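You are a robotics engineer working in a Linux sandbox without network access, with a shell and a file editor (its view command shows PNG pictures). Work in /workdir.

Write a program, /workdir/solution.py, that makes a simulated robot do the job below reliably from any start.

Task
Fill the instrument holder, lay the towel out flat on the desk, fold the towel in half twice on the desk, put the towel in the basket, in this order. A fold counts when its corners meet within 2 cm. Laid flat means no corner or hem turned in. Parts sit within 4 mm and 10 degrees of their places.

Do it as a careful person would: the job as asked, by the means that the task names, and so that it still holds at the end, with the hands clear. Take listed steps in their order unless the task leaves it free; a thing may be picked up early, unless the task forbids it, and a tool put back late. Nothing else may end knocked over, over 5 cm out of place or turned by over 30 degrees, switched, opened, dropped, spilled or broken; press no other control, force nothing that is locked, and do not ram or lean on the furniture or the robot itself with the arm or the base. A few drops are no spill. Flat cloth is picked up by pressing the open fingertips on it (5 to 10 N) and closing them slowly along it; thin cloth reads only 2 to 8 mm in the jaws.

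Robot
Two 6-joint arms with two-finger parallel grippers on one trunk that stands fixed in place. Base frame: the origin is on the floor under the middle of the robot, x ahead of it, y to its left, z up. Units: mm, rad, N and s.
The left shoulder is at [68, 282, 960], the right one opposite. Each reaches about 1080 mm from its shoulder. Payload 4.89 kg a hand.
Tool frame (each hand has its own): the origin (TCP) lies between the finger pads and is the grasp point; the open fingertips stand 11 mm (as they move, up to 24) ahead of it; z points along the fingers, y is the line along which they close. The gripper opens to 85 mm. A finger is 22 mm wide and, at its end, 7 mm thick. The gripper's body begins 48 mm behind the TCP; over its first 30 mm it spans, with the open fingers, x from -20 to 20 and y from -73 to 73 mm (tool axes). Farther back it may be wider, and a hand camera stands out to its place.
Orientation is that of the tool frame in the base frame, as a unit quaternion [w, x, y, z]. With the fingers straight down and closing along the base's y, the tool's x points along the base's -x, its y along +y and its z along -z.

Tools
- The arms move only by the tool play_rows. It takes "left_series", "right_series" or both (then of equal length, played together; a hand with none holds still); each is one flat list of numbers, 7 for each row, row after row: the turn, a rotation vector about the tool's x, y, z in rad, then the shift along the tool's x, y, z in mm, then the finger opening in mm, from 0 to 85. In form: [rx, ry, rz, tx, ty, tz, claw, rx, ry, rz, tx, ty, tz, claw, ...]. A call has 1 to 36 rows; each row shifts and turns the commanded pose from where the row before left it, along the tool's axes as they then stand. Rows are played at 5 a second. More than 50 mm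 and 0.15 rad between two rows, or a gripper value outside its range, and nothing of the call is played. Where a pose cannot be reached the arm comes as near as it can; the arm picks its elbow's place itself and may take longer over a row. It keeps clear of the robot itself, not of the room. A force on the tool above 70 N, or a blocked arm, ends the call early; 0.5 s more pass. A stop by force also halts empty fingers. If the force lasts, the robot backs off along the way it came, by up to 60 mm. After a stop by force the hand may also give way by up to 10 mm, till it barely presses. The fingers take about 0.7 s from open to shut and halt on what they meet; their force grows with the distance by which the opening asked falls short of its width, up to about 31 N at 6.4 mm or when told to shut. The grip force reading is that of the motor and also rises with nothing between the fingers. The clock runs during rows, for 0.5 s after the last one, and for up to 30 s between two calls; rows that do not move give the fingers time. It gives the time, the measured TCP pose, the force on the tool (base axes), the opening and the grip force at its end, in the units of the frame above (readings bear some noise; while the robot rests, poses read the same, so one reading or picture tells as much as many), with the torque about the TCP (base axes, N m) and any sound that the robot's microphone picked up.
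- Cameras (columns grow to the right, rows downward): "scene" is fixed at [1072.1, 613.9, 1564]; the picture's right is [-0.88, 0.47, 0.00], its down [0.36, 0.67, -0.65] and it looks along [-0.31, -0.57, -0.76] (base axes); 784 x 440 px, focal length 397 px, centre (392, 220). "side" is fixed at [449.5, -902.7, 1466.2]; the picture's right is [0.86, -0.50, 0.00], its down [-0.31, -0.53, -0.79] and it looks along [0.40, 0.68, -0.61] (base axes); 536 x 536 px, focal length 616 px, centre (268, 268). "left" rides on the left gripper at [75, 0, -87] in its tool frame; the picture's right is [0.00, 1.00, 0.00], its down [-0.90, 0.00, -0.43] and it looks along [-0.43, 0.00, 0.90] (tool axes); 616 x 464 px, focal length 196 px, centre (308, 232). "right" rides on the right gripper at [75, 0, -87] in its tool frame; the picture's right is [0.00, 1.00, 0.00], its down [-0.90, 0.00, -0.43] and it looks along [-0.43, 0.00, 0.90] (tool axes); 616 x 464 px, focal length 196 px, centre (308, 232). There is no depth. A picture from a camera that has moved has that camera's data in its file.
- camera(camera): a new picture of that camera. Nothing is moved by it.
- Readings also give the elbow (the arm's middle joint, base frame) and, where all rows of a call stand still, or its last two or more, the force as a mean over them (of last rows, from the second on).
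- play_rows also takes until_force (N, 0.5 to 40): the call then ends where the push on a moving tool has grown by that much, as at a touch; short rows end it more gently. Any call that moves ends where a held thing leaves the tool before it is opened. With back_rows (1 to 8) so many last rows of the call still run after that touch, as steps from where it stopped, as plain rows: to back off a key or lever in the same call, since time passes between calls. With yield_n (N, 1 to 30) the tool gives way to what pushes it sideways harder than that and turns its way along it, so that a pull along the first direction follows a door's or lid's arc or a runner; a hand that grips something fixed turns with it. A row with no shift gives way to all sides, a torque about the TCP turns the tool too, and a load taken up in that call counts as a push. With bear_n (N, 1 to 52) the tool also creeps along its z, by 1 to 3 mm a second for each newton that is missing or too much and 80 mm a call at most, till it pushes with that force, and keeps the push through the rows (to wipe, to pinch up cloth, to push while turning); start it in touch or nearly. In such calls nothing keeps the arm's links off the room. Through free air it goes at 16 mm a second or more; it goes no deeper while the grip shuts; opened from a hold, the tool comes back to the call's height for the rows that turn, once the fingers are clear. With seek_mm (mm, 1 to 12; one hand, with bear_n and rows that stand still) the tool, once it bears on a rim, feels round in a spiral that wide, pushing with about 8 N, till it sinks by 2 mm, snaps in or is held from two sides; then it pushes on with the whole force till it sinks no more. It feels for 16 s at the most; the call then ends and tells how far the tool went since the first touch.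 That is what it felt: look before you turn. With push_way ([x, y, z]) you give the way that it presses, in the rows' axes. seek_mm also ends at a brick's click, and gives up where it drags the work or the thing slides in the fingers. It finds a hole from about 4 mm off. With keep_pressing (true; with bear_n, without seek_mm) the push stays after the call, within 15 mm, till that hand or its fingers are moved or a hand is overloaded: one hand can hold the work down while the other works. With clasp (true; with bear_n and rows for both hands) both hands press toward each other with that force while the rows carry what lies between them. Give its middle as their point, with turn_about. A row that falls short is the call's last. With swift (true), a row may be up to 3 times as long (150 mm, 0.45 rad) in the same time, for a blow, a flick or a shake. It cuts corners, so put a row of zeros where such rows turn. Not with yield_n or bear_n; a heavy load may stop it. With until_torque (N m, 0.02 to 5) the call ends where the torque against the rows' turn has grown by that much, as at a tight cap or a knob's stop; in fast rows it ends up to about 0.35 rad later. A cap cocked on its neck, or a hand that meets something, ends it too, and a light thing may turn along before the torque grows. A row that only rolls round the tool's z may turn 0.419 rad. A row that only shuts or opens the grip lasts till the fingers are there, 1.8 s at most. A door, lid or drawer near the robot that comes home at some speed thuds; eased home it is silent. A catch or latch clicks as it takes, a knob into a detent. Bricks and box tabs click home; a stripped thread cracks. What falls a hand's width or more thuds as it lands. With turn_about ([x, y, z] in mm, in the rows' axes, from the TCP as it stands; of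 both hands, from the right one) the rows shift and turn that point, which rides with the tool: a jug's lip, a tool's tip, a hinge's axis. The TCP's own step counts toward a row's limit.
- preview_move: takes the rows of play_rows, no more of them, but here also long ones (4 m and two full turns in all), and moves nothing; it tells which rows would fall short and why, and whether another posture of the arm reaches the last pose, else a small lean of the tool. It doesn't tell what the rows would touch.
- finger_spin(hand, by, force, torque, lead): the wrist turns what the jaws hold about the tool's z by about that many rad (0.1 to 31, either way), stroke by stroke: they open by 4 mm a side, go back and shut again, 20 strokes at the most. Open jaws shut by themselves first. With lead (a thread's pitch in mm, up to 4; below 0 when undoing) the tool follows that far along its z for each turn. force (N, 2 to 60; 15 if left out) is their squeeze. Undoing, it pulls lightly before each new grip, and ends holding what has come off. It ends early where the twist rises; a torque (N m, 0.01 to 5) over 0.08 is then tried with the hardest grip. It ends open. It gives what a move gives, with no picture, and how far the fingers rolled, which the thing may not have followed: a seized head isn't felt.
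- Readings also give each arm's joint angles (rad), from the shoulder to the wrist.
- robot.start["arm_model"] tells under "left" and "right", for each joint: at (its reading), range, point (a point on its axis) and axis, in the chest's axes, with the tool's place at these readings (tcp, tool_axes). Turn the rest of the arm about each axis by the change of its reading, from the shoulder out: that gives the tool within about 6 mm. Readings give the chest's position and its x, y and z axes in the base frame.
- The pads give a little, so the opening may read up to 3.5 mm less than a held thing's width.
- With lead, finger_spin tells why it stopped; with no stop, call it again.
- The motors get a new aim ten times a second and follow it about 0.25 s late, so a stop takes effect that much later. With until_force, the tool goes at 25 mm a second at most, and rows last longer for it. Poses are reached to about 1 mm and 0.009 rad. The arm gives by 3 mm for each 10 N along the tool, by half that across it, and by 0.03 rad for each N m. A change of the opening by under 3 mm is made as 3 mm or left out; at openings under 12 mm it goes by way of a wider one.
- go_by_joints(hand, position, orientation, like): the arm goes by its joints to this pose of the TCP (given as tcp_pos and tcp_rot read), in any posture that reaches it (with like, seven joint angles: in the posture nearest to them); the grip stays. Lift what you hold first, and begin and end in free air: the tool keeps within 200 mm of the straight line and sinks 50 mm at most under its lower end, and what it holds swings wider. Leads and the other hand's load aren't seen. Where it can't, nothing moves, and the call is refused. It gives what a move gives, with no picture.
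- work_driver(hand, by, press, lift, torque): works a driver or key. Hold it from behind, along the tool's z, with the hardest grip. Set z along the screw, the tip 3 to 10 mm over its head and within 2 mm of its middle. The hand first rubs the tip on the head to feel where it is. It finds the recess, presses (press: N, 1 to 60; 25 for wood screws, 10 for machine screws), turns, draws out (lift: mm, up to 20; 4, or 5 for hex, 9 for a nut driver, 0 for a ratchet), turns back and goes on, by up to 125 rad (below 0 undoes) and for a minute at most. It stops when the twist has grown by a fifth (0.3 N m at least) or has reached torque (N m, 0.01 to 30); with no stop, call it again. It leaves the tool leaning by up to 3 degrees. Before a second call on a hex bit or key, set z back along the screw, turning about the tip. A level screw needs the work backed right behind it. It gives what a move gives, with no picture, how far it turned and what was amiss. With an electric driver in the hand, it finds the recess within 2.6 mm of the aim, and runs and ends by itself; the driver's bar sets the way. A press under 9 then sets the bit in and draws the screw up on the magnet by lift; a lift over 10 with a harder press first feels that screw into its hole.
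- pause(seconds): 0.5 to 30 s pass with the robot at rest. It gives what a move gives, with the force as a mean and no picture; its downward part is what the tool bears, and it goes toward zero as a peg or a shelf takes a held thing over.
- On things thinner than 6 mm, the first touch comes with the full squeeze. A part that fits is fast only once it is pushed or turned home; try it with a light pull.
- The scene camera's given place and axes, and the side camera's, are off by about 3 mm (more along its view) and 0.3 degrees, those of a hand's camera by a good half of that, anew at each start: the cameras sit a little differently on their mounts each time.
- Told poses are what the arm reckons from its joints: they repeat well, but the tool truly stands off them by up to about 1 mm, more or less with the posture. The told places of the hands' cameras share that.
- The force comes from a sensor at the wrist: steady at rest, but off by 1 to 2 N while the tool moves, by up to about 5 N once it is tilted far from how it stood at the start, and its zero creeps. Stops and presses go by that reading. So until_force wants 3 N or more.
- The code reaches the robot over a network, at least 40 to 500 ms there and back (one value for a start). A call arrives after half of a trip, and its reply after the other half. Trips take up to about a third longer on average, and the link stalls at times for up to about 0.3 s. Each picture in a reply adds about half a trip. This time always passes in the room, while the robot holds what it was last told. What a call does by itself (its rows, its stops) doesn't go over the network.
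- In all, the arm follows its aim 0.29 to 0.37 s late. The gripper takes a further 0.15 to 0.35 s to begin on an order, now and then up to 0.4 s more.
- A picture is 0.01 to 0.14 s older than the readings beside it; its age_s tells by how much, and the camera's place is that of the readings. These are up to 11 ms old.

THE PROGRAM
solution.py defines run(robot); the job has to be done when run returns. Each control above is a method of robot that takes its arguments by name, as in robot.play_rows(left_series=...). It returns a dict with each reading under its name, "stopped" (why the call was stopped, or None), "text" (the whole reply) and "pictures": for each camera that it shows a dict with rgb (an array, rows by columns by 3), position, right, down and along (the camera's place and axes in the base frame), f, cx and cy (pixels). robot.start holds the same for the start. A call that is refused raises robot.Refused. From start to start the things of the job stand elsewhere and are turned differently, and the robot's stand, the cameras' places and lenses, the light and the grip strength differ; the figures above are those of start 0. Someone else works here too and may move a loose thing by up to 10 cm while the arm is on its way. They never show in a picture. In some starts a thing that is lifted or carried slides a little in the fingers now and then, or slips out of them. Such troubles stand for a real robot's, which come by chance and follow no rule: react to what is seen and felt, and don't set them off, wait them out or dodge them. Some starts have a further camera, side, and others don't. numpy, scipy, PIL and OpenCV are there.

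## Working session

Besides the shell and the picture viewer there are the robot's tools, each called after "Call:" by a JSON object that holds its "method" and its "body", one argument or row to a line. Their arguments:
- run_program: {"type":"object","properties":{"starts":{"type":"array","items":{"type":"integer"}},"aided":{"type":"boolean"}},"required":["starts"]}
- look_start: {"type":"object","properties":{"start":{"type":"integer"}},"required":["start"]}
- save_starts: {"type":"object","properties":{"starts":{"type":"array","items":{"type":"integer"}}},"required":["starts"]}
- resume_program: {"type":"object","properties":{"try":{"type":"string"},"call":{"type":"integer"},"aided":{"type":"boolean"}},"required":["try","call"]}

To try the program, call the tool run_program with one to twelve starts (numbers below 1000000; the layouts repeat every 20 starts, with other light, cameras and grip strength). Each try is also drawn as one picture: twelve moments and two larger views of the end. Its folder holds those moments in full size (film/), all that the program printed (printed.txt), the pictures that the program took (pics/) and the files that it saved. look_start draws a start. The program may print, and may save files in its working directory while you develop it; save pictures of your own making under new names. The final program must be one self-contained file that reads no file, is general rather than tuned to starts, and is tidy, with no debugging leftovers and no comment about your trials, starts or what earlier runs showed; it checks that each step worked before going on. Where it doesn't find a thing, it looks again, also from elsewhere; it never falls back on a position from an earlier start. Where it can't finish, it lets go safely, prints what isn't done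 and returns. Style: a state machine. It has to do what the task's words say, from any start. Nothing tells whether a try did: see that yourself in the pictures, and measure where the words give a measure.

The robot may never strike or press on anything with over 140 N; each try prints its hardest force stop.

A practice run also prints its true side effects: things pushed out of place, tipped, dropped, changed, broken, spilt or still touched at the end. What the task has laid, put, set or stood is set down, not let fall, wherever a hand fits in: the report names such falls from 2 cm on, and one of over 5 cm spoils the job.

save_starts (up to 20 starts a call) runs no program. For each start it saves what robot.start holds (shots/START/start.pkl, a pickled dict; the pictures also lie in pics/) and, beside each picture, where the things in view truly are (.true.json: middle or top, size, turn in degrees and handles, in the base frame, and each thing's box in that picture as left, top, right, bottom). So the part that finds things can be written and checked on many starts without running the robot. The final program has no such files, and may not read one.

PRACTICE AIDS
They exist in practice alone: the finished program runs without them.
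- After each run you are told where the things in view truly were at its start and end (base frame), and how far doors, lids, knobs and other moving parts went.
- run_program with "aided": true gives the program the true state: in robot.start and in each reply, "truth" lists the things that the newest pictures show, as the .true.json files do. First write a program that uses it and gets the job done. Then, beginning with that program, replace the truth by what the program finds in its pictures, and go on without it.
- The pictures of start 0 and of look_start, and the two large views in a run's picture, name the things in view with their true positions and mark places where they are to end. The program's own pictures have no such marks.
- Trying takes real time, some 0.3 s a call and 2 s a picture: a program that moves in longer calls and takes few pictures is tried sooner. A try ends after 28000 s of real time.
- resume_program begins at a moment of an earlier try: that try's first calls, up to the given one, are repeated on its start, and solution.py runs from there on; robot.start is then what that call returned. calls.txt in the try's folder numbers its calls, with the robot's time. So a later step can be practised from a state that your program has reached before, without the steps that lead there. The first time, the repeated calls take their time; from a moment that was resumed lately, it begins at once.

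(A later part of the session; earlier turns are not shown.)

```bash
cd /workdir; cat src/30_rigid.py; cat dev/t.py; cat dev/sub.py
```

```text
# ------------------------------------------------------ rigid things: shapes and fitting

def along_outline(outline, spacing, margin=0.0):
    """Evenly spread points of a closed outline, with its direction at each."""
    points, ways = [], []
    for a, b in zip(outline, np.roll(outline, -1, 0)):
        length = np.linalg.norm(b - a)
        count = max(1, int(round(length / spacing)))
        for s in margin + (np.arange(count) + 0.5) / count * (length - 2 * margin):
            points.append(a + s * unit(b - a))
            ways.append(unit(b - a))
    return np.array(points), np.array(ways)


class Shape:
    """A solid of convex pieces, standing on z = 0, that can tell its visible edges."""
    signed = False

    def __init__(self, *pieces, marks=()):
        """Pieces and marks are lists of (outline, height); a mark is a line on the first piece."""
        self.pieces = [np.vstack([at(outline, z) for outline, z in rings]) for rings in pieces]
        self.hulls = [ConvexHull(piece) for piece in self.pieces]
        self.corners = np.vstack(self.pieces)
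        self.height = self.corners[:, 2].max()
        edges = []
        for number, (piece, hull) in enumerate(zip(self.pieces, self.hulls)):
            for face, neighbours in enumerate(hull.neighbors):
                for corner, other in enumerate(neighbours):
                    first, second = hull.equations[[face, other], :3]
                    if face < other and first @ second < 0.9999:
                        a, b = piece[np.delete(hull.simplices[face], corner)]
                        count = max(1, int(np.linalg.norm(b - a) / 3.5))
                        edges += [(a + (k + 0.5) / count * (b - a), unit(b - a), first, second, number)
                                  for k in range(count)]
        faces = self.hulls[0].equations
        for outline, z in marks:
            for point, way in zip(*along_outline(at(outline, z), 3.5)):
                normal = faces[(faces @ np.r_[point, 1]).argmax(), :3]
                edges.append((point, way, normal, normal, 0))
        self.points, self.ways, self.first, self.second, self.piece = map(np.array, zip(*edges))
        self.sharp = ((self.first * self.second).sum(1) < 0.5) | (self.first == self.second).all(1)

    def edges(self, eye):
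        """Points and directions of the edges that are seen from this place."""
        sight = eye - self.points
        first, second = (self.first * sight).sum(1) > 0, (self.second * sight).sum(1) > 0
        seen = (first != second) | (first & self.sharp)
        for number, hull in enumerate(self.hulls if len(self.hulls) > 1 else ()):
            which = np.flatnonzero(seen & (self.piece != number))
            start = self.points[which] @ hull.equations[:, :3].T + hull.equations[:, 3] - 1.5
            rate = sight[which] @ hull.equations[:, :3].T + 1e-9
            enters = np.where(rate < 0, -start / rate, 0).max(1, initial=0)
            leaves = np.where(rate > 0, -start / rate, 1).min(1, initial=1)
            seen[which[enters < leaves]] = False
        return self.points[seen], self.ways[seen]


def lathe(*profile):
    return [(circle(radius), z) for radius, z in profile]


def prism(outline, height):
    return [(outline, 0.0), (outline, height)]


class Kind:
    """A kind of instrument: its shape, its colour at a level, and how the jaws may take it."""

    def __init__(self, name, shape, colour, level, tip_level, grips, symmetry, toppled=(), ends=1):
        self.name, self.shape, self.colour = name, shape, colour
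        self.tip_level = tip_level  # of the fingertips above the part's foot
        self.grips = grips          # yaw of the hand, shift along the part, width between the jaws
        # The turns that leave it as it is; with two like ends it may also be turned over.
        self.turns = [upright((0, 0), end * shape.height, 2 * np.pi * k / symmetry)
                      @ pose(rotation=turn([end * np.pi, 0, 0]))
                      for end in range(ends) for k in range(symmetry)]
        # The ways it can rest: pose over the support, level of its outline, symmetry about the vertical.
        self.rests = [(np.eye(4), level, symmetry)] + [(rest, rest[2, 3], 1) for rest in toppled]


ROUND = 24
BLOCK = Kind("tone block", Shape(prism(box_outline(99.7, 37), 35.5)), "pale wood", 36, 19,
             [(0, 0, 38)], 2)
COWBELL = Kind("cowbell", Shape(prism(np.array([[35.5, 15.2], [-35.5, 24.2], [-35.5, -24.2],
                                                [35.5, -15.2]]), 28)), "dark", 28, 16,
               [(np.pi / 2, 0, 72), (-np.pi / 2, 0, 72), (0, 7, 42), (np.pi, 7, 42)], 1)
PIPE = Kind("pitch pipe", Shape(lathe((27, 0), (26.7, 22)), marks=lathe((24, 23))), "grey", 23, 13,
            [(0, 0, 53)], ROUND)
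BELL = Kind("hand bell", Shape(lathe((23, 0), (15, 26.5), (9, 35), (5, 37)),
                               lathe((4, 38), (7.5, 80), (7, 86), (4, 91))), "brass", 6, 62,
            [(0, 0, 15)], ROUND, toppled=[pose((-15, 0, 22), turn([0, 1.76, 0]))])
SHAKER = Kind("tube shaker", Shape(lathe((17.6, 0), (17.8, 68.3)), marks=lathe((18, 10), (18, 59.5))),
              "green", 69, 40, [(0, 0, 36)], ROUND,
              toppled=[pose((-35, 0, 18), turn([0, np.pi / 2, 0]))], ends=2)


class Part:
    """An instrument outside its pocket; 'freedom' is how its pose may differ from that seen."""

    def __init__(self, kind, place, freedom, score):
        self.kind, self.place, self.freedom, self.score = kind, place, freedom, score

    @property
    def middle(self):
        return apply(self.place, UP * self.kind.shape.height / 2)


class Holder:
    """The tray: a wooden frame round grey foam with red-floored pockets."""
    signed = True
    size, top, foam, floor = (212, 202), 22.0, 20.0, 6.0
    # In the order of the card: kind, middle and outline of each pocket.
    pockets = [(BLOCK, (-39.8, 61.6), box_outline(102.4, 40.7)),
               (COWBELL, (-53.8, -58.6), box_outline(74.6, 52.7)),
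               (PIPE, (55.6, -57.6), circle(28.4)),
               (BELL, (-24.9, 3.1), circle(24.4, 36)),
               (SHAKER, (65.5, 65.6), circle(19.4, 30)),
               (SHAKER, (65.5, 4.0), circle(19.4, 30))]
    kinds = [kind for kind, _, _ in pockets]
    shape = Shape(prism(box_outline(*size), top))

    def __init__(self, filled=()):
        """The edges of the empty pockets and of the frame, all darker on their left."""
        loops = [along_outline(at(outline + middle, self.foam), 4.0, 2.0 * (len(outline) == 4))
                 for number, (_, middle, outline) in enumerate(self.pockets) if number not in filled]
        loops.append(along_outline(at(box_outline(199, 189), self.top), 7.0, 4.0))
        self.points, self.ways = (np.vstack(rows) for rows in zip(*loops))

    @classmethod
    def seat(cls, holder, number):
        """The pose of a part that sits in this pocket."""
        return holder @ upright(cls.pockets[number][1], cls.floor, 0.0)

    def edges(self, eye):
        return self.points, self.ways


class Basket:
    size, top, floor = (300, 210), 40.0, 4.0
    shape = Shape(prism(box_outline(*size), top))
    walls = Shape(prism(box_outline(300, 4) + (0, 103), top), prism(box_outline(4, 210) + (148, 0), top),
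                  prism(box_outline(300, 4) - (0, 103), top), prism(box_outline(4, 210) - (148, 0), top))


def find_edges(view, model, seen_as, reach):
    """Search across the model's projected edges for those of the picture.

    Returns the model's points, the search directions, the pixels found and their weights.
    """
    points, ways = model.edges(inverse(seen_as)[:3, 3])
    pixels = view.pixels(apply(seen_as, points))
    keep = sample(view.free, pixels) > 0.99
    keep &= (abs(pixels - view.centre) < view.centre - reach - 2).all(1)
    points, ways, pixels = points[keep], ways[keep], pixels[keep]
    if not keep.any():
        return points, pixels, pixels, np.zeros(0)
    way = unit(view.pixels(apply(seen_as, points + ways)) - pixels)
    normal = across(way)
    steps = np.arange(-reach - 1, reach + 1.01, 0.5)
    lines = pixels[:, None] + steps[:, None] * normal[:, None]
    profile = sum(sample(view.rgb, lines + k * way[:, None]) for k in (-1.2, 0, 1.2)) / 3
    change = profile[:, 2:] - profile[:, :-2]
    strength = change[..., 1] if model.signed else np.sqrt((change ** 2).mean(-1))
    strength = strength / (profile.mean((1, 2))[:, None] + 20)
    before, here, after, steps = strength[:, :-2], strength[:, 1:-1], strength[:, 2:], steps[2:-2]
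    peaks = np.where((here >= before) & (here >= after), np.maximum(here, 0), 0)
    best = np.arange(len(here)), (np.sqrt(peaks) * np.exp(-(steps / reach) ** 2)).argmax(1)
    bend = np.minimum(before[best] - 2 * here[best] + after[best], -1e-6)
    offset = steps[best[1]] + 0.25 * np.clip((before[best] - after[best]) / bend, -1, 1)
    return points, normal, pixels + offset[:, None] * normal, ramp(peaks[best], 0.012, 0.05)


def align(views, model, seen_as, spread, reaches=(8, 6, 4, 3, 2, 2)):
    """Fit numbers so that the model's edges meet those of the pictures.

    seen_as(numbers, view) is the model's pose in that view's camera; spread tells how far
    each number may be expected to lie from zero.  Returns the numbers and the share of the
    model's visible edges that the pictures confirm.
    """
    spread = np.array(spread, float)
    numbers, agreement = np.zeros(len(spread)), 0.0
    for reach in reaches:
        found = [find_edges(view, model, seen_as(numbers * spread, view), reach) for view in views]
        weight = np.concatenate([item[3] for item in found])
        if len(weight) < 12:
            return numbers * spread, 0.0

        def misfit(values):
            return np.concatenate([
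                ((view.pixels(apply(seen_as(values * spread, view), points)) - pixels) * normal).sum(1)
                for view, (points, normal, pixels, _) in zip(views, found)])

        error = misfit(numbers)
        slope = np.array([misfit(numbers + step) - error for step in np.eye(len(spread)) * 1e-3]).T * 1e3
        for _ in range(4):
            weighted = slope.T * weight / (1 + (error / (0.25 * reach)) ** 2)
            step = -np.linalg.solve(weighted @ slope + 2 * np.eye(len(spread)),
                                    weighted @ error + 2 * numbers)
            numbers, error = numbers + step, error + slope @ step
        agreement = np.mean(weight * (abs(error) < 1.2))
    return numbers * spread, agreement


def fit_pose(views, model, guess, spread=(6, 6, 0, 0, 0, 0.1), **options):
    """Refine a pose; spread is its freedom along and about the base's axes."""
    def moved(six):
        return pose(guess[:3, 3]) @ nudge(six) @ pose(rotation=guess)

    numbers, agreement = align(views, model, lambda six, view: inverse(view.camera) @ moved(six),
                               spread, **options)
    return moved(numbers), agreement


def calibrate(views, guess):
    """How the hand camera sits on its mount, and the holder's pose, from views all round it."""
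    def seen_as(numbers, view):
        return inverse(view.told @ nudge(numbers[:6])) @ guess @ nudge(numbers[6:])

    numbers, agreement = align(views, Holder(), seen_as, [2, 2, 3] + [0.005] * 3 + [6, 6, 0.3, 0, 0, 0.1],
                               reaches=(9, 8, 6, 4, 3, 2, 2))
    return nudge(numbers[:6]), guess @ nudge(numbers[6:]), agreement


def stencil(outlines, yaw, step, radius):
    """The outlines, turned by yaw and filled, on a square patch of a Grid."""
    half = int(radius / step)
    patch = np.zeros((2 * half + 1, 2 * half + 1), np.uint8)
    for outline in outlines:
        cells = (outline @ turn(UP * yaw)[:2, :2].T / step + half)[:, ::-1]
        cv2.fillPoly(patch, [np.round(cells * 16).astype(np.int32)], 1, shift=4)
    return np.float32(patch)


def correlate(image, patch):
    return cv2.filter2D(np.float32(image), -1, patch / patch.sum(), borderType=cv2.BORDER_CONSTANT)


def spot_holder(views, grid, desk_z, filled=()):
    """The holder's rough pose, from its pattern of red pockets in grey foam."""
    red, foam = (grid.colour(views, name, desk_z + Holder.foam) for name in ("red", "dark"))
    outlines = [outline + middle for _, middle, outline in Holder.pockets]
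    empty = [outline for number, outline in enumerate(outlines) if number not in filled]
    best = (-np.inf, None)
    for yaw in np.radians(np.arange(0, 360, 3)):
        tray, rim = (stencil([box_outline(*np.add(Holder.size, more))], yaw, grid.step, 175)
                     for more in (-14, 20))
        score = correlate(foam - red, tray - stencil(outlines, yaw, grid.step, 175))
        score -= correlate(foam + red, rim - tray)
        if empty:
            score += correlate(red, stencil(empty, yaw, grid.step, 175))
        if score.max() > best[0]:
            best = score.max(), upright(grid.xy.reshape(-1, 2)[score.argmax()], desk_z, yaw)
    return best[1]


def spot_basket(views, grid, desk_z):
    """The pose of the white basket on the wooden desk, and how well its edges agree."""
    white, red = (grid.colour(views, name, desk_z + Basket.top) for name in ("grey", "towel"))
    best = (-np.inf, None)
    for yaw in np.radians(np.arange(-90, 90, 4)):
        body, halo = (stencil([box_outline(*np.add(Basket.size, more))], yaw, grid.step, 220)
                      for more in (0, 40))
        score = correlate(white + 0.7 * red, body) - correlate(white, halo - body)
        if score.max() > best[0]:
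            best = score.max(), upright(grid.xy.reshape(-1, 2)[score.argmax()], desk_z, yaw)
    place, agreement = fit_pose(views, Basket.shape, best[1])
    return place, agreement * (best[0] > 0.35)


def spot_edge(views, desk_z):
    """The x of the desk's near edge, where wood gives way to the grey floor."""
    y = np.mean([view.position[1] for view in views])
    grid = Grid((400, y - 300), (800, y + 250), 1.0)
    wood, count = grid.merge(views, [ramp(view.blue, 0.34, 0.04) for view in views], desk_z)
    rise = np.percentile((wood[8:] - wood[:-8]) * (count[:-8] > 0.9), 80, axis=1)
    weight = np.maximum(rise - rise.max() / 2, 0)
    if rise.max() < 0.4:
        raise Setback("the desk's edge is not in view")
    return weight @ grid.xy[4:-4, 0, 0] / weight.sum()


def peaks(score, grid, count, apart):
    """The cells of the highest scores that lie this far apart."""
    score = score.copy()
    for _ in range(count):
        cell = np.unravel_index(score.argmax(), score.shape)
        yield cell, score[cell]
        score[dist(grid.xy, grid.xy[cell]) < apart] = -np.inf


def spot_kind(views, grid, allowed, kind, way, support, perched):
    """Likely poses of such a part that rests this way at the support's height, perhaps askew."""
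    rest, level, symmetry = way
    own, wood = (grid.colour(views, name, support + level) for name in (kind.colour, "desk"))
    lines = grid.lines(views, support + level)
    outline = hull_of(apply(rest, kind.shape.pieces[0]))
    yaws = [0.0] if symmetry == ROUND else np.radians(np.arange(0, 360 / symmetry, 7.5))
    scores = []
    for yaw in yaws:
        body = stencil([outline], yaw, grid.step, 75)
        halo = cv2.dilate(body, cv2.getStructuringElement(cv2.MORPH_ELLIPSE, (11, 11))) - body
        border = line_ways(cv2.GaussianBlur(body, (0, 0), 0.7), 0.1, 0.3)
        score = correlate(own, body) + sum(
            cv2.filter2D(image, -1, patch) for image, patch in zip(lines, border)) / np.hypot(*border).sum()
        scores.append(score if perched else score + correlate(0.3 * (wood - 1) - 0.5 * own, halo))
    freedom = (4, 4, 4 * perched, 0.15 * perched, 0.15 * perched, 0.1 * (symmetry != ROUND))
    for cell, score in peaks(np.where(allowed, np.max(scores, 0), -1), grid, 3, 25):
        if score > 0.35:
            guess = upright(grid.xy[cell], support, yaws[np.argmax([layer[cell] for layer in scores])])
            place, agreement = fit_pose(views, kind.shape, guess @ rest, freedom, reaches=(5, 4, 4, 3, 2, 2))
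            score = agreement * colour_share(views, kind, place, perched) - 0.04 * perched
            yield Part(kind, place, freedom, score)


def colour_share(views, kind, place, on_foam):
    """From 0.3 to 1: how well the pictures show this kind's colour within a part at this place."""
    colour = "wood" if on_foam and kind.colour == "pale wood" else kind.colour
    body = kind.shape.pieces[0]
    points = apply(place, np.vstack([body + (body.mean(0) - body) * share for share in (0.3, 0.6)]))
    seen = sum(sample(view.free, view.project(points)).sum() for view in views)
    own = sum(sample(view.free * view.colour(colour), view.project(points)).sum() for view in views)
    return 0.3 + 0.7 * ramp(own / max(seen, 1), 0.1, 0.6)


def spot_parts(views, grid, holder, filled, strays=False):
    """The parts that are not yet in their pockets; strays may lie toppled or on top of the holder."""
    wanted = [kind for number, kind in enumerate(Holder.kinds) if number not in filled]
    beside = outside(grid.xy, footprint(holder, box_outline(*Holder.size)))
    paper = ndimage.uniform_filter(grid.colour(views, "white", holder[2, 3]), (5, 80))
    on_desk = (beside > 5) & (paper < 0.4)  # the white card bears pictures of the parts
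    supports = [(on_desk, 0, False)] + strays * [(beside < 0, 10, True), (beside < 25, 21, True)]
    options = [part for kind in dict.fromkeys(wanted) for way in kind.rests[:1 + strays]
               for allowed, height, perched in supports
               for part in spot_kind(views, grid, allowed, kind, way, holder[2, 3] + height, perched)]
    parts, taken = [], [Holder.seat(holder, number)[:3, 3] for number in filled]
    for part in sorted(options, key=lambda option: -option.score):
        LOG("option", part.kind.name, part.score, part.middle, ERR(part.kind, part.place)) if part.score > 0.45 else 0  #DBG
        apart = all(dist(part.middle, other) > 28 for other in taken)
        if part.score > 0.55 and part.kind in wanted and apart:
            wanted.remove(part.kind)
            parts.append(part)
            taken.append(part.middle)
    return parts


def seated(views, holder, number):
    """Whether the pictures show this pocket with its part lying level on its floor."""
    kind, seat = Holder.kinds[number], Holder.seat(holder, number)
    place, agreement = fit_pose(views, kind.shape, seat, (1, 1, 3, 0.05, 0.05, 0), reaches=(5, 4, 3, 2, 2))
    foot = at(Holder.pockets[number][2], 0.0)
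    raised = (apply(place, foot) - apply(seat, foot))[:, 2].max()
    LOG("seated", kind.name, "colour", colour_share(views, kind, place, True), "agree", agreement, "raised", raised, "true", ERR(kind, seat))  #DBG
    return agreement * colour_share(views, kind, place, True) > 0.45 and raised < 7
__name__='x'; exec(open('/workdir/dev/stages.py').read())
LOG=lambda *a:None
num=lambda f:int(os.path.basename(f).split('_')[0])
d='/workdir/runs/044_start249'
fs=sorted((f for f in glob.glob(d+'/pics/*left.png') if num(f)),key=num)
vs=[U(f) for f in fs[:7]]
guess=spot_holder(vs[:3],LEFT_HALF,740); H,_=fit_pose(vs[:3],Holder(),guess)
mount,H,ag=calibrate(vs[1:2]+vs[3:7],H); seat=Holder.seat(H,3)
def W(n,w=85):
    f=[f for f in fs if num(f)==n][0]; v=U(f); p=json.load(open(f[:-3]+'json')); p['rgb']=v.bgr[:,:,::-1].copy(); b=v.bgr; v=View(p,mount,v.tool,w); v.bgr=b; return v
if sys.argv[1:]==['a']:
  print([num(f) for f in fs])
  v=W(111,14); g=shifted(seat,28*UP); g[:2,3]=v.tool[:2,3]; R=[]
  for dz in (0,-5,-10):
    for a in (-.08,-.04,0,.04,.08):
        G=shifted(g,dz*UP)@pose(70*UP)@nudge([0,0,0,0,a,0])@pose(-70*UP)
        P_,ag=fit_pose([v],BELL.shape,G,(1,1,2,.04,.04,0),reaches=(6,5,4,3,2,2)); T=inverse(v.tool)@P_; R.append((ag,P_))
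        print(dz,a,'foot',T[:3,3].round(1),'top',apply(T,80*UP).round(1),'%.2f'%ag)
  P_=max(R,key=lambda r:r[0])[1]
  i=[num(f) for f in fs].index(111); v0=W(num(fs[i-1]),39)
  P0,a0=fit_pose([v0],BELL.shape,upright((763,134),740,0),(4,4,0,0,0,0)); print('at pick',(inverse(v0.tool)@P0)[:3,3],a0)
  c=np.array([308,215.])
  mont([draw(v0,BELL.shape,P0,c=c),draw(v,BELL.shape,g,c=c),draw(v,BELL.shape,P_,c=c)],3,'/workdir/v/a.png',['pick','plan','fit'])
def sub(f,a,b):
    f='/workdir/'+f; s=open(f).read(); assert s.count(a)==1,(f,a,s.count(a)); open(f,'w').write(s.replace(a,b))
def between(f,a,z,b):
    f='/workdir/'+f; s=open(f).read(); assert s.count(a)==1,(f,a,s.count(a)); i=s.index(a); j=s.index(z,i+1) if z else len(s); open(f,'w').write(s[:i]+b+s[j:])
```

```bash
cd /workdir; cat src/60_towel.py; cat src/35_cloth.py
```

```text
# --------------------------------------------------------------------- handling the towel

class TowelHands:
    """What the hands can do with cloth: look at it, pinch, hang, stretch, slide and clamp it."""
    overhangs = {1: 13.0, 2: 19.0, 4: 20.0}  # of a hem of so many layers that is to be clamped
    inset = 22.0                             # of the clamping fingers from the hem's ends

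    def __init__(self, rig, desk):
        self.rig, self.desk = rig, desk
        self.bounds = self.lane = None  # y of the sides and middle of the strip between basket and holder
        self.yaw = {}  # at which each hand's corner opens towards the other hand
        self.layers = 1

    def tip(self, hand, xy, height, yaw=None, lean=0.0, lean_to=0.0):
        """The pose with the shut fingertips at this place; by default the camera is on the outside."""
        point = at(xy, self.desk.z + height)
        way = pointing(-SIDE[hand] * np.pi / 2 if yaw is None else yaw, lean, lean_to)
        return self.rig.arms[hand].leaned(pose(point, way) @ pose(-fingertip(0) * UP), 8, pivot=point)

    def bearing(self, hand, xy, height, turned=0.0, lean=0.0):
        """The like pose for a hand that holds a corner."""
        return self.tip(hand, xy, height, self.yaw[hand] + turned, lean)

    def pair(self, xy, gap, height, turned=(0.0, 0.0), lean=0.0, skew=0.0):
        """Such poses for both hands, side by side, with the middle between them at xy."""
        half = gap / 2 * across(towards(skew))
        return {hand: self.bearing(hand, xy + side * half, height, own + skew, lean)
                for (hand, side), own in zip(SIDE.items(), turned)}

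    def fingers(self, hand):
        return apply(self.rig.tool(hand), fingertip(0) * UP)

    def gap(self):
        return np.linalg.norm(self.fingers("left") - self.fingers("right"))

    def farthest(self, y, lean, yaw=None):
        """The x up to which the left hand has room on the desk and need not lean more than this."""
        for x in np.arange(self.desk.edge + 150, 1100, 5):
            goal = self.tip("left", (x + 5, y), 10, yaw)
            if goal[2, 2] > -np.cos(lean) or self.rig.room("left", [goal]) < -3:
                break
        return x

    def aside(self, hand, by=340):
        y = np.clip(self.lane + by * SIDE[hand], -500, 400)
        return self.tip(hand, (self.desk.edge + 90, y), 240)

    def outline(self, hand):
        other = self.rig.tool(OTHER[hand])
        fingers = [apply(other, piece) for piece in gripper_pieces(5) if other[2, 3] < self.desk.z + 250]
        return Cloth(self.rig.look(hand), self.desk.z + 1 + 3 * self.layers, self.desk.things() + fingers)

    def overview(self, x=None):
        """The towel's whole outline from above; looks from elsewhere if part of it is out of view."""
        middle, cloth = np.array([x or self.desk.edge + 140 + 85 / self.layers, self.lane]), None
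        self.rig.claw["right"] = OPEN
        for height, elsewhere in ((255, -300), (300, 150), (360, 0)):
            above = self.tip("right", middle + (0, 30), height)
            self.rig.travel({"left": self.aside("left"), "right": above}, self.desk.z + 150)
            try:
                cloth = self.outline("right")
            except Setback:
                middle[1] = self.lane + elsewhere
                continue
            if cloth.sure.mean() > 0.9:
                break
            middle = np.clip(cloth.middle, (700, -450), (850, 50))
        if cloth is None:
            raise Setback("the towel is not on the desk")
        return cloth

    def corners_at(self, hand, xy):
        """The towel's corners as this hand sees them from close above a place."""
        self.rig.claw[hand] = OPEN
        self.rig.travel({hand: self.tip(hand, xy, 195)}, self.desk.z + 150)
        return self.outline(hand).corners()

    def pinch_poses(self, hand, corners):
        """Poses for pinching across these corners where the open fingers have room on the desk."""
        rig = self.rig
        rig.claw[hand] = 54.0
        for corner, flip in itertools.product(corners, (0.0, np.pi)):
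            yaw = wrap(heading(corner.inward) + flip)
            goal = self.tip(hand, corner.place + 17 * corner.inward, 0, yaw)
            on_desk = apply(goal, [(0, -28, 20), (0, 28, 20)])[:, 0].min() > self.desk.edge - 4
            handy = rig.arms[hand].reaches(goal, 4) and goal[2, 2] < -0.85 and -2.7 < SIDE[hand] * yaw < 0.9
            if on_desk and handy and rig.room(hand, [goal]) > 3:
                LOG("corner", hand, corner.place, corner.merit, np.degrees(heading(corner.inward)), flip)  #DBG
                yield corner, goal, flip - SIDE[hand] * np.pi / 2

    def pinch(self, hand, corners):
        """Press the open fingertips on the first corner that they can take, and shut them along it."""
        rig = self.rig
        corner, goal, self.yaw[hand] = next(self.pinch_poses(hand, corners), (None, None, 0.0))
        if corner is None:
            raise Setback("the %s hand cannot get at the towel" % hand)
        for deeper in (0.0, 12.0):  # the very tip hangs best, but cloth bunches more surely farther in
            spot = shifted(goal, at(deeper * corner.inward, 0.0))
            rig.claw[hand] = 54 + deeper
            rig.travel({hand: shifted(spot, 45 * UP)}, self.desk.z + 150)
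            rig.go(hand, shifted(spot, -20 * UP), step=5, until_force=4)
            rig.jaws([hand], 0.0, rows=5, still=2, bear_n=6)
            LOG("pinched", hand, rig.width(hand), rig.where(hand))  #DBG
            if rig.holds(hand):
                return
        raise Setback("the %s hand pinched no cloth" % hand)

    def keeps(self, *hands):
        for hand in hands:
            if not self.rig.holds(hand):
                raise Setback("the towel slipped out of the %s hand" % hand)

    def hang(self, hand, y):
        """Free the other hand, and lift the towel until it hangs over the desk from this one."""
        rig, free, x = self.rig, OTHER[hand], self.desk.edge + 110
        if rig.holds(free):
            left, right = (max(self.fingers(one)[1], self.bounds[0] + 20) for one in SIDE)
            rig.travel(self.pair((x - 40, (left + right) / 2), max(0.8 * (left - right), 230), 25),
                       self.desk.z + 120)
            self.keeps(hand)
            self.release([free], 40, (0, 0, 70))
        rig.travel({free: self.aside(free, 520)}, self.desk.z + 150)
        start, middle = rig.tool(hand), self.lane + 60 * SIDE[hand]
        rig.go(hand, shifted(start, at(0.3 * ((x + 60, self.lane) - start[:2, 3]), 150)))
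        rig.travel({hand: self.bearing(hand, (x + 50, middle), 330)}, 0, still=0)
        rig.go(hand, self.bearing(hand, (x, middle), 560), self.bearing(hand, (x, y), 560), step=30, still=4)
        self.keeps(hand)

    def hoist(self, xy, gap, height, turned=(0.0, 0.0)):
        """Lift the towel with both hands until it hangs slack between them."""
        rig, hung = self.rig, self.pair(xy, min(self.gap() - 30, gap), height, turned)
        rig.move({hand: at_height(blend(rig.tool(hand), hung[hand], 0.1), self.desk.z + 220)
                  for hand in SIDE}, step=30)
        self.keeps(*SIDE)
        rig.travel(hung, self.desk.z + height, still=4)

    def stretch(self, most):
        """Part the hands until the cloth between them is taut; returns their gap."""
        rig, way = self.rig, np.array([0, most - self.gap(), 0]) / 2
        rig.move({hand: shifted(rig.tool(hand), side * way) for hand, side in SIDE.items()},
                 step=3, until_force=4)
        LOG("spread", self.gap(), rig.force("left"), rig.force("right"), rig.width("left"), rig.width("right"))  #DBG
        self.keeps(*SIDE)
        return self.gap()

    def slide(self, spots, shift, angle):
        """Press on the towel at a left and a right spot, shift it, and turn it about their middle."""
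        rig, middle = self.rig, np.mean(spots, 0)
        lean = 0.2 * ramp(dist(*spots), 220, 160)  # keeps the wrists apart

        def stance(moved, turned, height):
            ways = [turn(UP * turned)[:2, :2] @ (spot - middle) for spot in spots]
            return {hand: self.tip(hand, middle + moved * shift + way, height,
                                   -side * np.pi / 2 + turned - angle / 2, lean, heading(-way))
                    for (hand, side), way in zip(SIDE.items(), ways)}

        low = 4 + 3.5 * self.layers
        rig.claw.update(left=6.0, right=6.0)
        rig.travel(stance(0, 0, 70), self.desk.z + 150, still=0)
        rig.move(stance(0, 0, low), step=20)
        rig.jaws(SIDE, 6.0, rows=3, bear_n=6)
        sunk = {hand: rig.where(hand) - goal[:3, 3] for hand, goal in stance(0, 0, low).items()}
        shares = np.linspace(0, 1, 7) if abs(angle) > 0.5 else [1]
        rig.move(*({hand: shifted(goal, sunk[hand]) for hand, goal in stance(1, share * angle, low).items()}
                   for share in shares), step=10, still=1, bear_n=6)
        rig.move({hand: shifted(rig.tool(hand), 40 * UP) for hand in SIDE}, step=20)

    def clamp(self, places):
        """Take the hem that overhangs the desk's edge between the pads, each hand at its y."""
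        rig = self.rig
        goals = {hand: self.tip(hand, (self.desk.edge - 1, y), 2.5 + 1.5 * self.layers, lean=1.05)
                 for hand, y in places.items()}
        self.yaw = {hand: -side * np.pi / 2 for hand, side in SIDE.items()}
        rig.claw.update(dict.fromkeys(places, 52.0 + 5 * self.layers))
        rig.travel({hand: shifted(goal, (-45, 0, 70)) for hand, goal in goals.items()}, 0, still=0)
        rig.move({hand: shifted(goal, (-35, 0, 0)) for hand, goal in goals.items()}, goals, step=25, still=1)
        rig.jaws(places, 0.0, rows=2, still=1)
        LOG("clamped", self.layers, [rig.width(hand) for hand in places])  #DBG
        if not all(1.8 < rig.width(hand) / self.layers < 4 for hand in places):
            raise Setback("the hem does not lie flat in the jaws")

    def release(self, hands, opening, away):
        """Open a little, so that the cloth tips the way the hands leave; then open wide."""
        rig, rows = self.rig, ((0.2, 0), (0.35, 12), (0.45, 24), (0.55, 36), (0.75, 36), (1, 36))
        rig.jaws(hands, opening, still=1)
        rig.play({hand: [(shifted(rig.tool(hand), np.multiply(away, share)), min(opening + more, OPEN))
                         for share, more in rows] for hand in hands})
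# ------------------------------------------------------------------ the towel in pictures

class Corner:
    """A tip of the towel's outline.  'merit' is high for a clean, square corner of one layer."""

    def __init__(self, place, edges, merit):
        self.place, self.edges, self.merit = place, edges, merit
        self.inward = unit(edges[0] + edges[1])


def fit_line(points):
    """A point of the best line through the points, and its direction from first to last."""
    middle = points.mean(0)
    way = np.linalg.svd(points - middle, full_matrices=False)[2][0]
    return middle, way if way @ (points[-1] - points[0]) > 0 else -way


def crossing(first, second):
    (a, u), (b, v) = first, second
    return a + u * ((b - a) @ across(v)) / (u @ across(v) or 1e-6)


class Cloth:
    """The towel's outline in one picture, laid on the level z."""
    length, width = 450.0, 298.0
    spacing = 2.0

    def __init__(self, view, z, hidden=()):
        """hidden: corner points of things that may hide the towel, or be taken for it."""
        self.view, self.z = view, z
        self.free = view.free.copy()
        for thing in hidden:
            self.free *= 1 - view.shadow(thing, grow=2)
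        red = view.colour("towel") * self.free
        _, labels, stats, _ = cv2.connectedComponentsWithStats(
            cv2.morphologyEx(np.uint8(red > 0.5), cv2.MORPH_OPEN, np.ones((3, 3))))
        if len(stats) < 2 or stats[1:, 4].max() < 500:
            raise Setback("the towel is not in view")
        near = ndimage.binary_dilation(labels == 1 + stats[1:, 4].argmax(), iterations=3)
        fine = cv2.resize(red * near, None, fx=3, fy=3, interpolation=cv2.INTER_LINEAR)
        contours = cv2.findContours(np.uint8(fine > 0.5), cv2.RETR_EXTERNAL, cv2.CHAIN_APPROX_NONE)[0]
        points = view.on_plane((max(contours, key=len)[:, 0] - 1) / 3, z)[:, :2].clip(-2500, 2500)
        points = ndimage.gaussian_filter1d(points, 1.5, axis=0, mode="wrap")
        self.area = (across(points) * np.roll(points, -1, 0)).sum() / 2
        if self.area < 0:
            self.area, points = -self.area, points[::-1]
        run = np.r_[0, np.cumsum(dist(points[1:], points[:-1]))]
        marks = np.arange(0, run[-1], self.spacing)
        self.outline = np.stack([np.interp(marks, run, values) for values in points.T], 1)
        self.sure = sample(cv2.erode(self.free, np.ones((7, 7)), borderValue=0),
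                           view.project(at(self.outline, z))) > 0.5
        moments = cv2.moments(np.float32(self.outline))
        self.middle = np.array([moments["m10"], moments["m01"]]) / moments["m00"]

    def stretch(self, index, first, last):
        """Indices of the outline from 'first' to 'last' mm after the given point."""
        return (index + np.linspace(first, last, 1 + int(abs(last - first) / self.spacing))
                / self.spacing).round().astype(int) % len(self.outline)

    def roughness(self, place, edges):
        """How much the shading varies just inside a corner: folds and other layers show."""
        steps = np.arange(7.0, 44.0, 3.0)
        inside = [place + a * edges[0] + b * edges[1] for a in steps for b in steps if a + b < 54]
        return np.std(sample(self.view.light, self.view.project(at(inside, self.z))))

    def corners(self):
        """The tips of the outline, the most corner-like first."""
        shift = int(22 / self.spacing)
        before, after = (unit(np.roll(self.outline, way * shift, 0) - self.outline) for way in (1, -1))
        angle = np.arctan2((across(after) * before).sum(1), (after * before).sum(1)) % (2 * np.pi)
        sharpest = ndimage.minimum_filter1d(angle, 2 * shift + 1, mode="wrap")
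        found = []
        for index in np.flatnonzero((angle == sharpest) & (angle < 2.45)):
            if not self.sure[self.stretch(index, -20, 20)].all():
                continue
            lines = [fit_line(self.outline[self.stretch(index, 6 * way, 30 * way)]) for way in (-1, 1)]
            place, edges = crossing(*lines), [way for _, way in lines]
            blunt = dist(self.outline, place).min()
            straight = []
            for way, (point, edge) in zip((-1, 1), lines):
                off = abs((self.outline[self.stretch(index, 0, 120 * way)] - point) @ across(edge))
                run = np.arange(len(off)) * self.spacing
                straight.append(run[(run > 8) & (off > 2.5 + 0.12 * run)].min(initial=120))
            merit = (ramp(abs(np.arccos(edges[0] @ edges[1]) - 1.53), 0.85, 0.15)
                     * ramp(blunt, 14, 4) * ramp(min(straight), 0, 60)
                     * (0.3 + 0.7 * ramp(self.roughness(place, edges), 0.22, 0.05)))
            found.append(Corner(place if blunt < 5 else self.outline[index], edges, merit))
        return sorted(found, key=lambda corner: -corner.merit)

    def tip(self, outward):
        """The corner that lies farthest this way; blur rounds it off a little in the picture."""
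        return self.outline[(self.outline @ outward - 1e4 * ~self.sure).argmax()] + 1.5 * unit(outward)

    def quad(self):
        """Four corners, anticlockwise from the near right one, and how far the outline strays.

        Returns the corners, how much of each is missing, and the largest bulge or dent of a side.
        """
        box = hull_of(cv2.boxPoints(cv2.minAreaRect(np.float32(self.outline))).astype(float))
        outward = unit(unit(box - np.roll(box, 1, 0)) + unit(box - np.roll(box, -1, 0)))
        outward = np.roll(outward, -outward.sum(1).argmin(), 0)
        tips = (self.outline @ outward.T).argmax(0)
        corners = np.array([
            crossing(*(fit_line(self.outline[self.stretch(index, 16 * way, 90 * way)]) for way in (-1, 1)))
            for index in tips])
        missing = np.array([dist(self.outline, corner).min() for corner in corners])
        astray = dist(corners, self.outline[tips]) > 45  # the sides are too ragged to tell where they meet
        corners[astray], missing[astray] = self.outline[tips[astray]], 45
        return corners, missing, abs(outside(self.outline, corners)).max()
```

```bash
cd /workdir; cat src/65_towel_states.py; cat src/90_main.py
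```

```text
class TowelWork(TowelHands):
    """The states that spread the towel, fold it and put it in the basket."""

    def __init__(self, rig, desk):
        super().__init__(rig, desk)
        self.holding = "right"          # the hand that keeps its corner while the other takes a new one
        self.setbacks = self.tails = 0  # since the towel was last picked up
        self.folded = self.stowed = False

    def size(self):
        """Length along x and width along y at which the towel is taken next."""
        return {1: (Cloth.length, Cloth.width), 2: (Cloth.width, Cloth.length / 2),
                4: (Cloth.length / 2, Cloth.width / 2)}[self.layers]

    def find_basket(self, attempt):
        """State: find the basket, and with it the free strip of the desk."""
        rig, desk, views = self.rig, self.desk, []
        height, yaw = ((270, 0.0), (300, 0.3), (340, -0.4))[attempt % 3]
        rig.claw["right"] = OPEN
        for y in (-480, -330):
            rig.travel({"right": pose((830, y, desk.z + height), pointing(yaw))}, 0)
            views.append(rig.look("right"))
        desk.find_basket(views)
        self.bounds = (footprint(desk.basket, box_outline(*Basket.size))[:, 1].max(),
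                       footprint(desk.holder, box_outline(*Holder.size))[:, 1].min())
        self.lane, rig.space = min(np.mean(self.bounds), -90), Space(desk.things())
        # Overhangs are judged by the right camera, so it has to see the desk's edge where the left one does.
        above = self.tip("right", (desk.edge + 150 + 60 * yaw, self.lane - 100), height - 30)
        rig.travel({"right": above}, 0)
        view = rig.look("right")
        LOG("right camera off", spot_edge([view], desk.z) - desk.edge)  #DBG
        error = spot_edge([view], desk.z) - desk.edge
        rig.mount["right"] = inverse(view.told) @ shifted(view.camera, (-error, 0, 0))
        return "take corner"

    def take_corner(self, attempt):
        """State: the right hand pinches a likely corner, another at each attempt, or else the middle."""
        self.holding, self.setbacks, self.tails = "right", 0, 0
        cloth = self.overview()
        # A folded towel falls open only if it is taken by its top layer.
        corners = cloth.corners() if self.layers == 1 else []
        corners.sort(key=lambda corner: -corner.merit - dist(corner.place, cloth.middle) / 70)
        first, middle = attempt % 3, Corner(cloth.middle, [towards(2.0), towards(3.0)], 0)
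        self.pinch("right", corners[first:] + corners[:first] + [middle])
        return "take tail"

    def take_tail(self, _):
        """State: one hand hangs the towel up and trails it; the other pinches the end, a true corner."""
        self.layers, holding, free = 1, self.holding, OTHER[self.holding]
        rig, side, x = self.rig, SIDE[holding], self.desk.edge + 110
        self.tails += 1
        self.hang(holding, -170 * side)
        # Held near its middle, the towel hangs short and has to be trailed once more, lower.
        for way in ([(240, 160), (280, 210)], [(200, 420), (-60, 420), (-60, 300), (170, 60), (260, 60)]):
            rig.go(holding, *(self.bearing(holding, (x, y * side), height) for y, height in way), step=25)
            corners = self.corners_at(free, (x, -20 * side))
            corners.sort(key=lambda corner: side * corner.place[1])
            LOG("tail", [c.place.round().tolist() for c in corners])  #DBG
            if corners and side * corners[0].place[1] < 130:
                break
            rig.travel({free: self.aside(free, 520)}, 0)
        self.pinch(free, corners[:2])
        return "lay diagonal"

    def change_hands(self, attempt):
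        """State: the right hand takes the tail, so that the left one can give up its poor hold."""
        self.holding = "left"
        self.take_tail(attempt)
        self.holding = "right"
        return "take tail"

    def lay_diagonal(self, _):
        """State: drawn onto the desk by a diagonal, the towel shows its other two corners."""
        rig, edge = self.rig, self.desk.edge
        left = np.array([edge + 165, self.bounds[0] + 480])
        self.hoist((edge - 105, left[1] - 230), 460, 400)
        gap, fuller = self.stretch(538), max(SIDE, key=rig.width)
        if gap < 500 or rig.width(fuller) > 7:  # no clean pair of opposite corners
            self.holding = OTHER[fuller if rig.width(fuller) > 7 else self.holding]
            return "take tail" if self.tails < 5 else "set towel down"
        rig.move(self.pair((edge - 105, left[1] - 230), gap, 70), still=3)
        right = left + gap * towards(-1.12)
        rig.move({"left": self.bearing("left", (edge - 20, left[1]), 60),
                  "right": self.bearing("right", (edge - 20, left[1]) + gap * towards(-1.4), 60)},
                 {"left": self.bearing("left", left, 85), "right": self.bearing("right", right, 70)}, step=25)
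        rig.go("right", self.bearing("right", right + (-10, 25), 16), step=20)
        self.release(["right"], 40, (0, 0, 70))
        return "take neighbour"

    def take_neighbour(self, _):
        """State: the right hand takes the corner that makes a short side with the left hand's."""
        rig, edge, left = self.rig, self.desk.edge, self.fingers("left")
        for _ in range(2):
            corners = self.corners_at("right", (edge + 70, left[1] - 260))
            LOG("neighbour", [(c.place.round().tolist(), round(float(c.merit), 2), round(dist(c.place, left))) for c in corners])  #DBG
            next_to = [corner for corner in corners if corner.merit > 0.3 and corner.place[0] > edge + 3
                       and 190 < dist(corner.place, left) < 310]
            if next_to:
                self.pinch("right", next_to)
                return "lay flat"
            rig.go("left", shifted(rig.tool("left"), (15, 0, 45)), step=15, still=1)
        return "change hands"

    def lay_flat(self, _, turned=(0.8, -0.8)):
        """State: hang the towel by a short side and draw it over the desk's edge, which combs it out."""
        rig, edge, yaw = self.rig, self.desk.edge, self.yaw["left"] + turned[0]
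        self.hoist((edge - 105, self.lane), 228, 490, turned)
        gap = self.stretch(Cloth.width)
        end = min(self.farthest(self.lane + gap / 2, 0.5, yaw), edge + Cloth.length - 16)
        rig.move(self.pair((edge - 105, self.lane), gap, 70, turned), still=3)
        way = ((edge, 50), (end - 180, 50), (end - 120, 45), (end - 60, 32), (end, 14))
        rig.move(*(self.pair((x, self.lane), gap, height, turned) for x, height in way), step=25, still=2)
        self.release(SIDE, 28, (18, 0, 50))
        return "check flat"

    def turn_over(self, attempt):
        """State: clamp the near corners, which lie well, and lay the towel out anew from those."""
        corners = self.square_up()
        self.clamp({"left": corners[3, 1] - self.inset, "right": corners[0, 1] + self.inset})
        return self.lay_flat(attempt, turned=(0.0, 0.0))

    def check_flat(self, _):
        """State: slide the towel wholly onto the desk and see that it lies as a full rectangle."""
        edge = self.desk.edge
        for _ in range(5):
            cloth = self.overview()
            corners, missing, stray = cloth.quad()
            short = 2 * self.size() - dist(corners, np.roll(corners, -1, 0))
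            LOG("flat?", corners.round().tolist(), short, missing, stray, cloth.area / Cloth.length / Cloth.width)  #DBG
            if corners[:, 0].min() > edge - 4 and abs(short).max() < 16 and missing.max() < 8 and stray < 13:
                return "fold"
            if short[3] > 70 or cloth.area < 0.6 * Cloth.length * Cloth.width:
                break
            if corners[:, 0].min() > edge + 1 or short[[0, 2]].max() < 16 and corners[:, 0].min() > edge - 4:
                if abs(short[3]) < 30 and missing[[0, 3]].max() < 14:
                    return "turn over"
                break
            far, along = corners[1:3].mean(0), unit(corners[1:3].sum(0) - corners[[0, 3]].sum(0))
            shift = np.clip(edge + Cloth.length + 8 - far[0], 10, 70)
            reach = min(self.farthest(y + 110, 0.5) for y in (far[1], -abs(far[1]), self.lane))
            middle = far - along * max(far[0] + shift - reach, 40)
            self.slide([middle + 110 * side * across(along) for side in (1, -1)],
                       np.array([shift, self.lane - middle[1]]), -heading(along))
        raise Setback("the towel does not lie flat")

    def square_up(self):
        """Turn and slide the towel until its near hem overhangs the edge evenly; returns its corners."""
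        goal = np.array([self.desk.edge - self.overhangs[self.layers], self.lane])
        for attempt in range(7):
            corners = self.overview(goal[0] + 10).quad()[0]
            middle, sides = corners.mean(0), np.roll(corners, -1, 0) - corners
            LOG("square", corners.round().tolist(), GAPS())  #DBG
            along = max(sides[0] - sides[2], sides[1] - sides[3], key=np.linalg.norm)
            angle, hem = (0.6 - heading(along)) % np.pi - 0.6, corners[[3, 0]]
            if abs(angle) > 0.5:
                shift = self.turning_place(dist(corners, middle).max()) - middle
            elif abs(hem[:, 0] - goal[0]).max() < 3 + attempt / 2 and abs(middle[1] - goal[1]) < 30:
                return corners
            else:
                angle, middle = wrap(np.pi / 2 - heading(hem[0] - hem[1])), hem.mean(0) + 80 * unit(along)
                shift = goal - middle - turn(UP * angle)[:2, :2] @ (hem.mean(0) - middle)
            way = towards(np.pi / 2 - angle / 2) if abs(angle) > 0.5 else across(unit(along))
            radius = max([60] + [r for r in range(60, 130, 5) if outside(middle + r * way, corners) < -22])
            self.slide([middle + radius * way, middle - radius * way], shift, angle)
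        raise Setback("the towel does not slide into place")

    def turning_place(self, radius):
        """The spot nearest the lane's near end where a towel of this radius can turn freely."""
        grid = Grid.around((self.desk.edge + radius - 15, self.lane), 60, 5)
        room = np.min([outside(grid.xy, hull_of(thing)) for thing in self.desk.things()]
                      + [grid.xy[..., 0] - self.desk.edge + 25], 0)
        score = np.minimum(room, radius + 10) - 0.1 * dist(grid.xy, grid.xy.mean((0, 1)))
        return grid.xy.reshape(-1, 2)[score.argmax()]

    def fold(self, _):
        """State: clamp the near corners and lay them on the far ones."""
        rig, edge, (length, width) = self.rig, self.desk.edge, self.size()
        corners = self.square_up()
        near = {"left": corners[3], "right": corners[0]}
        self.clamp({hand: near[hand][1] - self.inset * side for hand, side in SIDE.items()})
        # A corner lands beyond the fingers by what they took of it.  The second fold draws the outer
        # layer back against the inner one, and both folds allow for that.
        lead = (-3, -6) if self.layers == 1 else (-1, 4)
        bite = {hand: np.subtract((edge - near[hand][0], 0), lead) for hand in SIDE}
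        gap, y = self.gap(), corners[[0, 3], 1].mean()

        def stance(xy, height, lean=0.0, skew=0.0):
            return self.pair(xy, gap, height, lean=lean, skew=skew)

        def landing():
            """The middle between the fingertips, and their skew, that bring the corners together."""
            far = {hand: self.outline(hand).tip((1, side)) for hand, side in SIDE.items()}
            LOG("far", far)  #DBG
            if abs(dist(far["left"], far["right"]) - width) > 35:
                raise Setback("the far corners are not in view")
            left, right = (far[hand] - bite[hand] for hand in SIDE)
            return (left + right) / 2, heading(left - right) - np.pi / 2

        # Drawing back first brings the far hem within the reach of upright fingers.
        far_x = min(self.farthest(y + gap / 2, 0.03) + 10, edge + length - 30)
        back, radius = 1.2 * (edge + length - 18 - far_x), length / 2 - 18
        rig.move(stance((edge - 10, y), 25, 0.9), stance((edge - 0.55 * back, y), max(0.83 * back, 30), 0.6),
                 stance((far_x - length / 2 - 0.3 * radius, y), 0.88 * radius, 0.2),
                 stance((far_x - length / 2 + 0.1 * radius, y), 0.93 * radius), step=25, still=2)
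        goal, skew = landing()
        rig.move(*(stance(goal - short * radius * towards(skew), 6 * self.layers + high * radius, 0, skew)
                   for short, high in ((0.62, 0.75), (0.38, 0.52), (0.2, 0.28))), step=20, still=2)
        goal, skew = landing()
        rig.move(stance(goal, 8 + 6 * self.layers, 0, skew), step=12, still=2)
        LOG("release at", goal, skew, bite, rig.where("left"), rig.where("right"))  #DBG
        self.release(SIDE, 10 + 6 * self.layers, (10, 0, 70))
        self.layers *= 2
        return "check fold"

    def is_folded(self, cloth):
        """Corners that miss each other make the outline too large; a hem turned in makes it too small."""
        excess = np.sort(cv2.minAreaRect(np.float32(cloth.outline))[1]) - np.sort(self.size())
        LOG("excess", excess, cloth.area / np.prod(self.size()))  #DBG
        allowed = (12 if self.layers == 2 else 9.5, 16.5)
        return (excess < allowed).all() and cloth.area > 0.88 * np.prod(self.size())

    def check_fold(self, _):
        """State: see that the corners meet."""
        cloth = self.overview()
        LOG("folded?", self.layers, cloth.quad()[0].round().tolist(), "GAP", GAPS())  #DBG
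        if not self.is_folded(cloth):
            raise Setback("the corners do not meet")
        self.folded = self.layers == 4
        return "put in basket" if self.folded else "fold"

    def put_in_basket(self, _):
        """State: clamp all four corners at once and draw the towel into the basket over its far rim."""
        rig, desk, (length, width) = self.rig, self.desk, self.size()
        inset = 36  # farther from the corners, these droop and land turned under
        y = self.square_up()[3, 1] - inset
        LOG("before basket GAP", GAPS())  #DBG
        self.clamp({"right": y})
        aloft, rim = length + 70, Basket.size[0] / 2

        def over(x, y, height, lean=0.0):
            spot, yaw = apply(desk.basket, (x, y, 0)), heading(desk.basket[:, 0])
            return self.tip("right", spot, Basket.floor + height, yaw + np.pi / 2, lean, yaw)

        rise = [self.tip("right", (desk.edge + x, y), height, lean=lean)
                for x, height, lean in ((5, 35, 0.7), (70, 130, 0.4), (150, aloft, 0))]
        rig.go("right", *rise, step=25)
        rig.go("right", over(0, 0, aloft), step=25, still=3)
        self.keeps("right")
        desk.find_basket([rig.look("right")])
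        rig.space = Space(desk.things())
        # Set down on its end, the stack would shear like a bent book; the rim tips it level first.
        rig.go("right", over(rim + 65, 6, aloft, 1.05), step=25, still=3)
        way = ((65, 6, 188), (0, 6, 182), (-60, 10, 156), (-110, 15, 122), (-160, 22, 98), (-202, 30, 64))
        rig.go("right", *(over(rim + x, aside, height, 1.05) for x, aside, height in way),
               over(27 - length / 2, width / 2 - inset - 3, 20, 0.48), step=15, still=2)
        self.release(["right"], 34, (-22, 0, 70))
        return "check basket"

    def check_basket(self, _):
        """State: see that the towel lies inside the basket, still folded."""
        rig, desk = self.rig, self.desk
        rig.claw["right"] = OPEN
        rig.travel({"right": self.tip("right", desk.basket[:2, 3] + (0, 60), 220)}, 0)
        view = rig.look("right")
        desk.find_basket([view])
        cloth, rim = Cloth(view, desk.z + 17), footprint(desk.basket, box_outline(*Basket.size))
        LOG("basket?", cloth.quad()[0].round().tolist(), "GAP", GAPS())  #DBG
        if outside(cloth.outline, rim).max() > 0 or not self.is_folded(cloth):
            raise Setback("the towel does not lie folded in the basket")
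        self.stowed, rig.space = True, Space([])
        return "check holder"

    def review(self, _):
        """State: the holder is filled; see to the towel or, once that is put away, lift the hands clear."""
        if not self.stowed:
            return "find basket"
        self.rig.travel({hand: self.aside(hand) for hand in SIDE}, self.desk.z + 240)
        return "done"

    def free_hands(self):
        """Open the empty hands and lift them clear; tells whether one still holds the towel."""
        for hand in SIDE:
            if self.rig.holds(hand):
                self.holding = hand
            else:
                self.release([hand], max(self.rig.width(hand), 30), (0, 0, 60))
        return self.rig.holds(self.holding)

    def let_go(self, _):
        """State: set the towel down on the desk if a hand holds it, so as to start afresh."""
        if self.free_hands():
            hand, edge = self.holding, self.desk.edge
            self.hang(hand, self.lane)
            self.rig.go(hand, self.bearing(hand, (edge + 150, self.lane), 300),
                        self.bearing(hand, (edge + 330, self.lane), 30), step=25)
            self.release([hand], 40, (0, 0, 120))
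        return "find basket"

    def recover(self, _):
        """State: go on from a hold that is left, unless that has failed before."""
        self.setbacks, self.folded = self.setbacks + 1, False
        return "take tail" if self.setbacks == 1 and self.free_hands() else "set towel down"
# -------------------------------------------------------------------- the state machine

class Job:
    """Runs the states in turn; a setback leads to a state that frees the hands and looks again."""

    def __init__(self, robot):
        rig = Rig(robot)
        robot.rig = self.rig = rig  #DBG
        self.troubles = (Setback, robot.Refused)
        self.desk = desk = Desk(rig)
        self.holder = holder = HolderWork(rig, desk)
        self.towel = towel = TowelWork(rig, desk)
        # name: (action, state after a setback, visits allowed)
        self.states = {
            "survey": (desk.survey, "survey", 4),
            "pick part": (holder.pick, "set part down", 24),
            "place part": (holder.place, "put part aside", 16),
            "put part aside": (holder.put_aside, "set part down", 16),
            "set part down": (holder.let_go, "set part down", 16),
            "check holder": (holder.check, "check holder", 12),
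            "review": (towel.review, "review", 4),
            "find basket": (towel.find_basket, "find basket", 30),
            "take corner": (towel.take_corner, "recover towel", 14),
            "take tail": (towel.take_tail, "recover towel", 28),
            "lay diagonal": (towel.lay_diagonal, "recover towel", 28),
            "take neighbour": (towel.take_neighbour, "recover towel", 24),
            "change hands": (towel.change_hands, "recover towel", 24),
            "lay flat": (towel.lay_flat, "recover towel", 10),
            "turn over": (towel.turn_over, "recover towel", 7),
            "check flat": (towel.check_flat, "recover towel", 18),
            "fold": (towel.fold, "recover towel", 12),
            "check fold": (towel.check_fold, "recover towel", 12),
            "put in basket": (towel.put_in_basket, "recover towel", 4),
            "check basket": (towel.check_basket, "recover towel", 4),
            "recover towel": (towel.recover, "recover towel", 40),
            "set towel down": (towel.let_go, "set towel down", 30),
        }

    def run(self, state="survey"):
        visits = dict.fromkeys(self.states, 0)
        while state != "done":
            action, retreat, allowed = self.states[state]
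            if self.rig.reading['clock'] > LIMIT: return  #DBG
            if visits[state] == allowed:
                return self.give_up(state)
            LOG("STATE", state, visits[state], self.rig.reading["clock"])  #DBG
            visits[state] += 1
            try:
                state = action(visits[state] - 1)
            except self.troubles as trouble:
                print("%s: %s" % (state, trouble))
                state = retreat
        print("Done: the holder is filled and the folded towel lies in the basket.")

    def give_up(self, state):
        towel = self.towel
        steps = {"fill the holder": len(self.desk.filled) == len(Holder.kinds),
                 "lay the towel flat and fold it twice": towel.folded,
                 "put the towel in the basket": towel.stowed, "check it all once more": False}
        try:
            (self.holder if towel.lane is None or towel.stowed else towel).let_go(0)
        except self.troubles as trouble:
            print("letting go: %s" % trouble)
        undone = "; ".join(step for step, done in steps.items() if not done)
        print("Gave up at '%s'. Not done: %s." % (state, undone))


def run(robot):
    Job(robot).run()
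```

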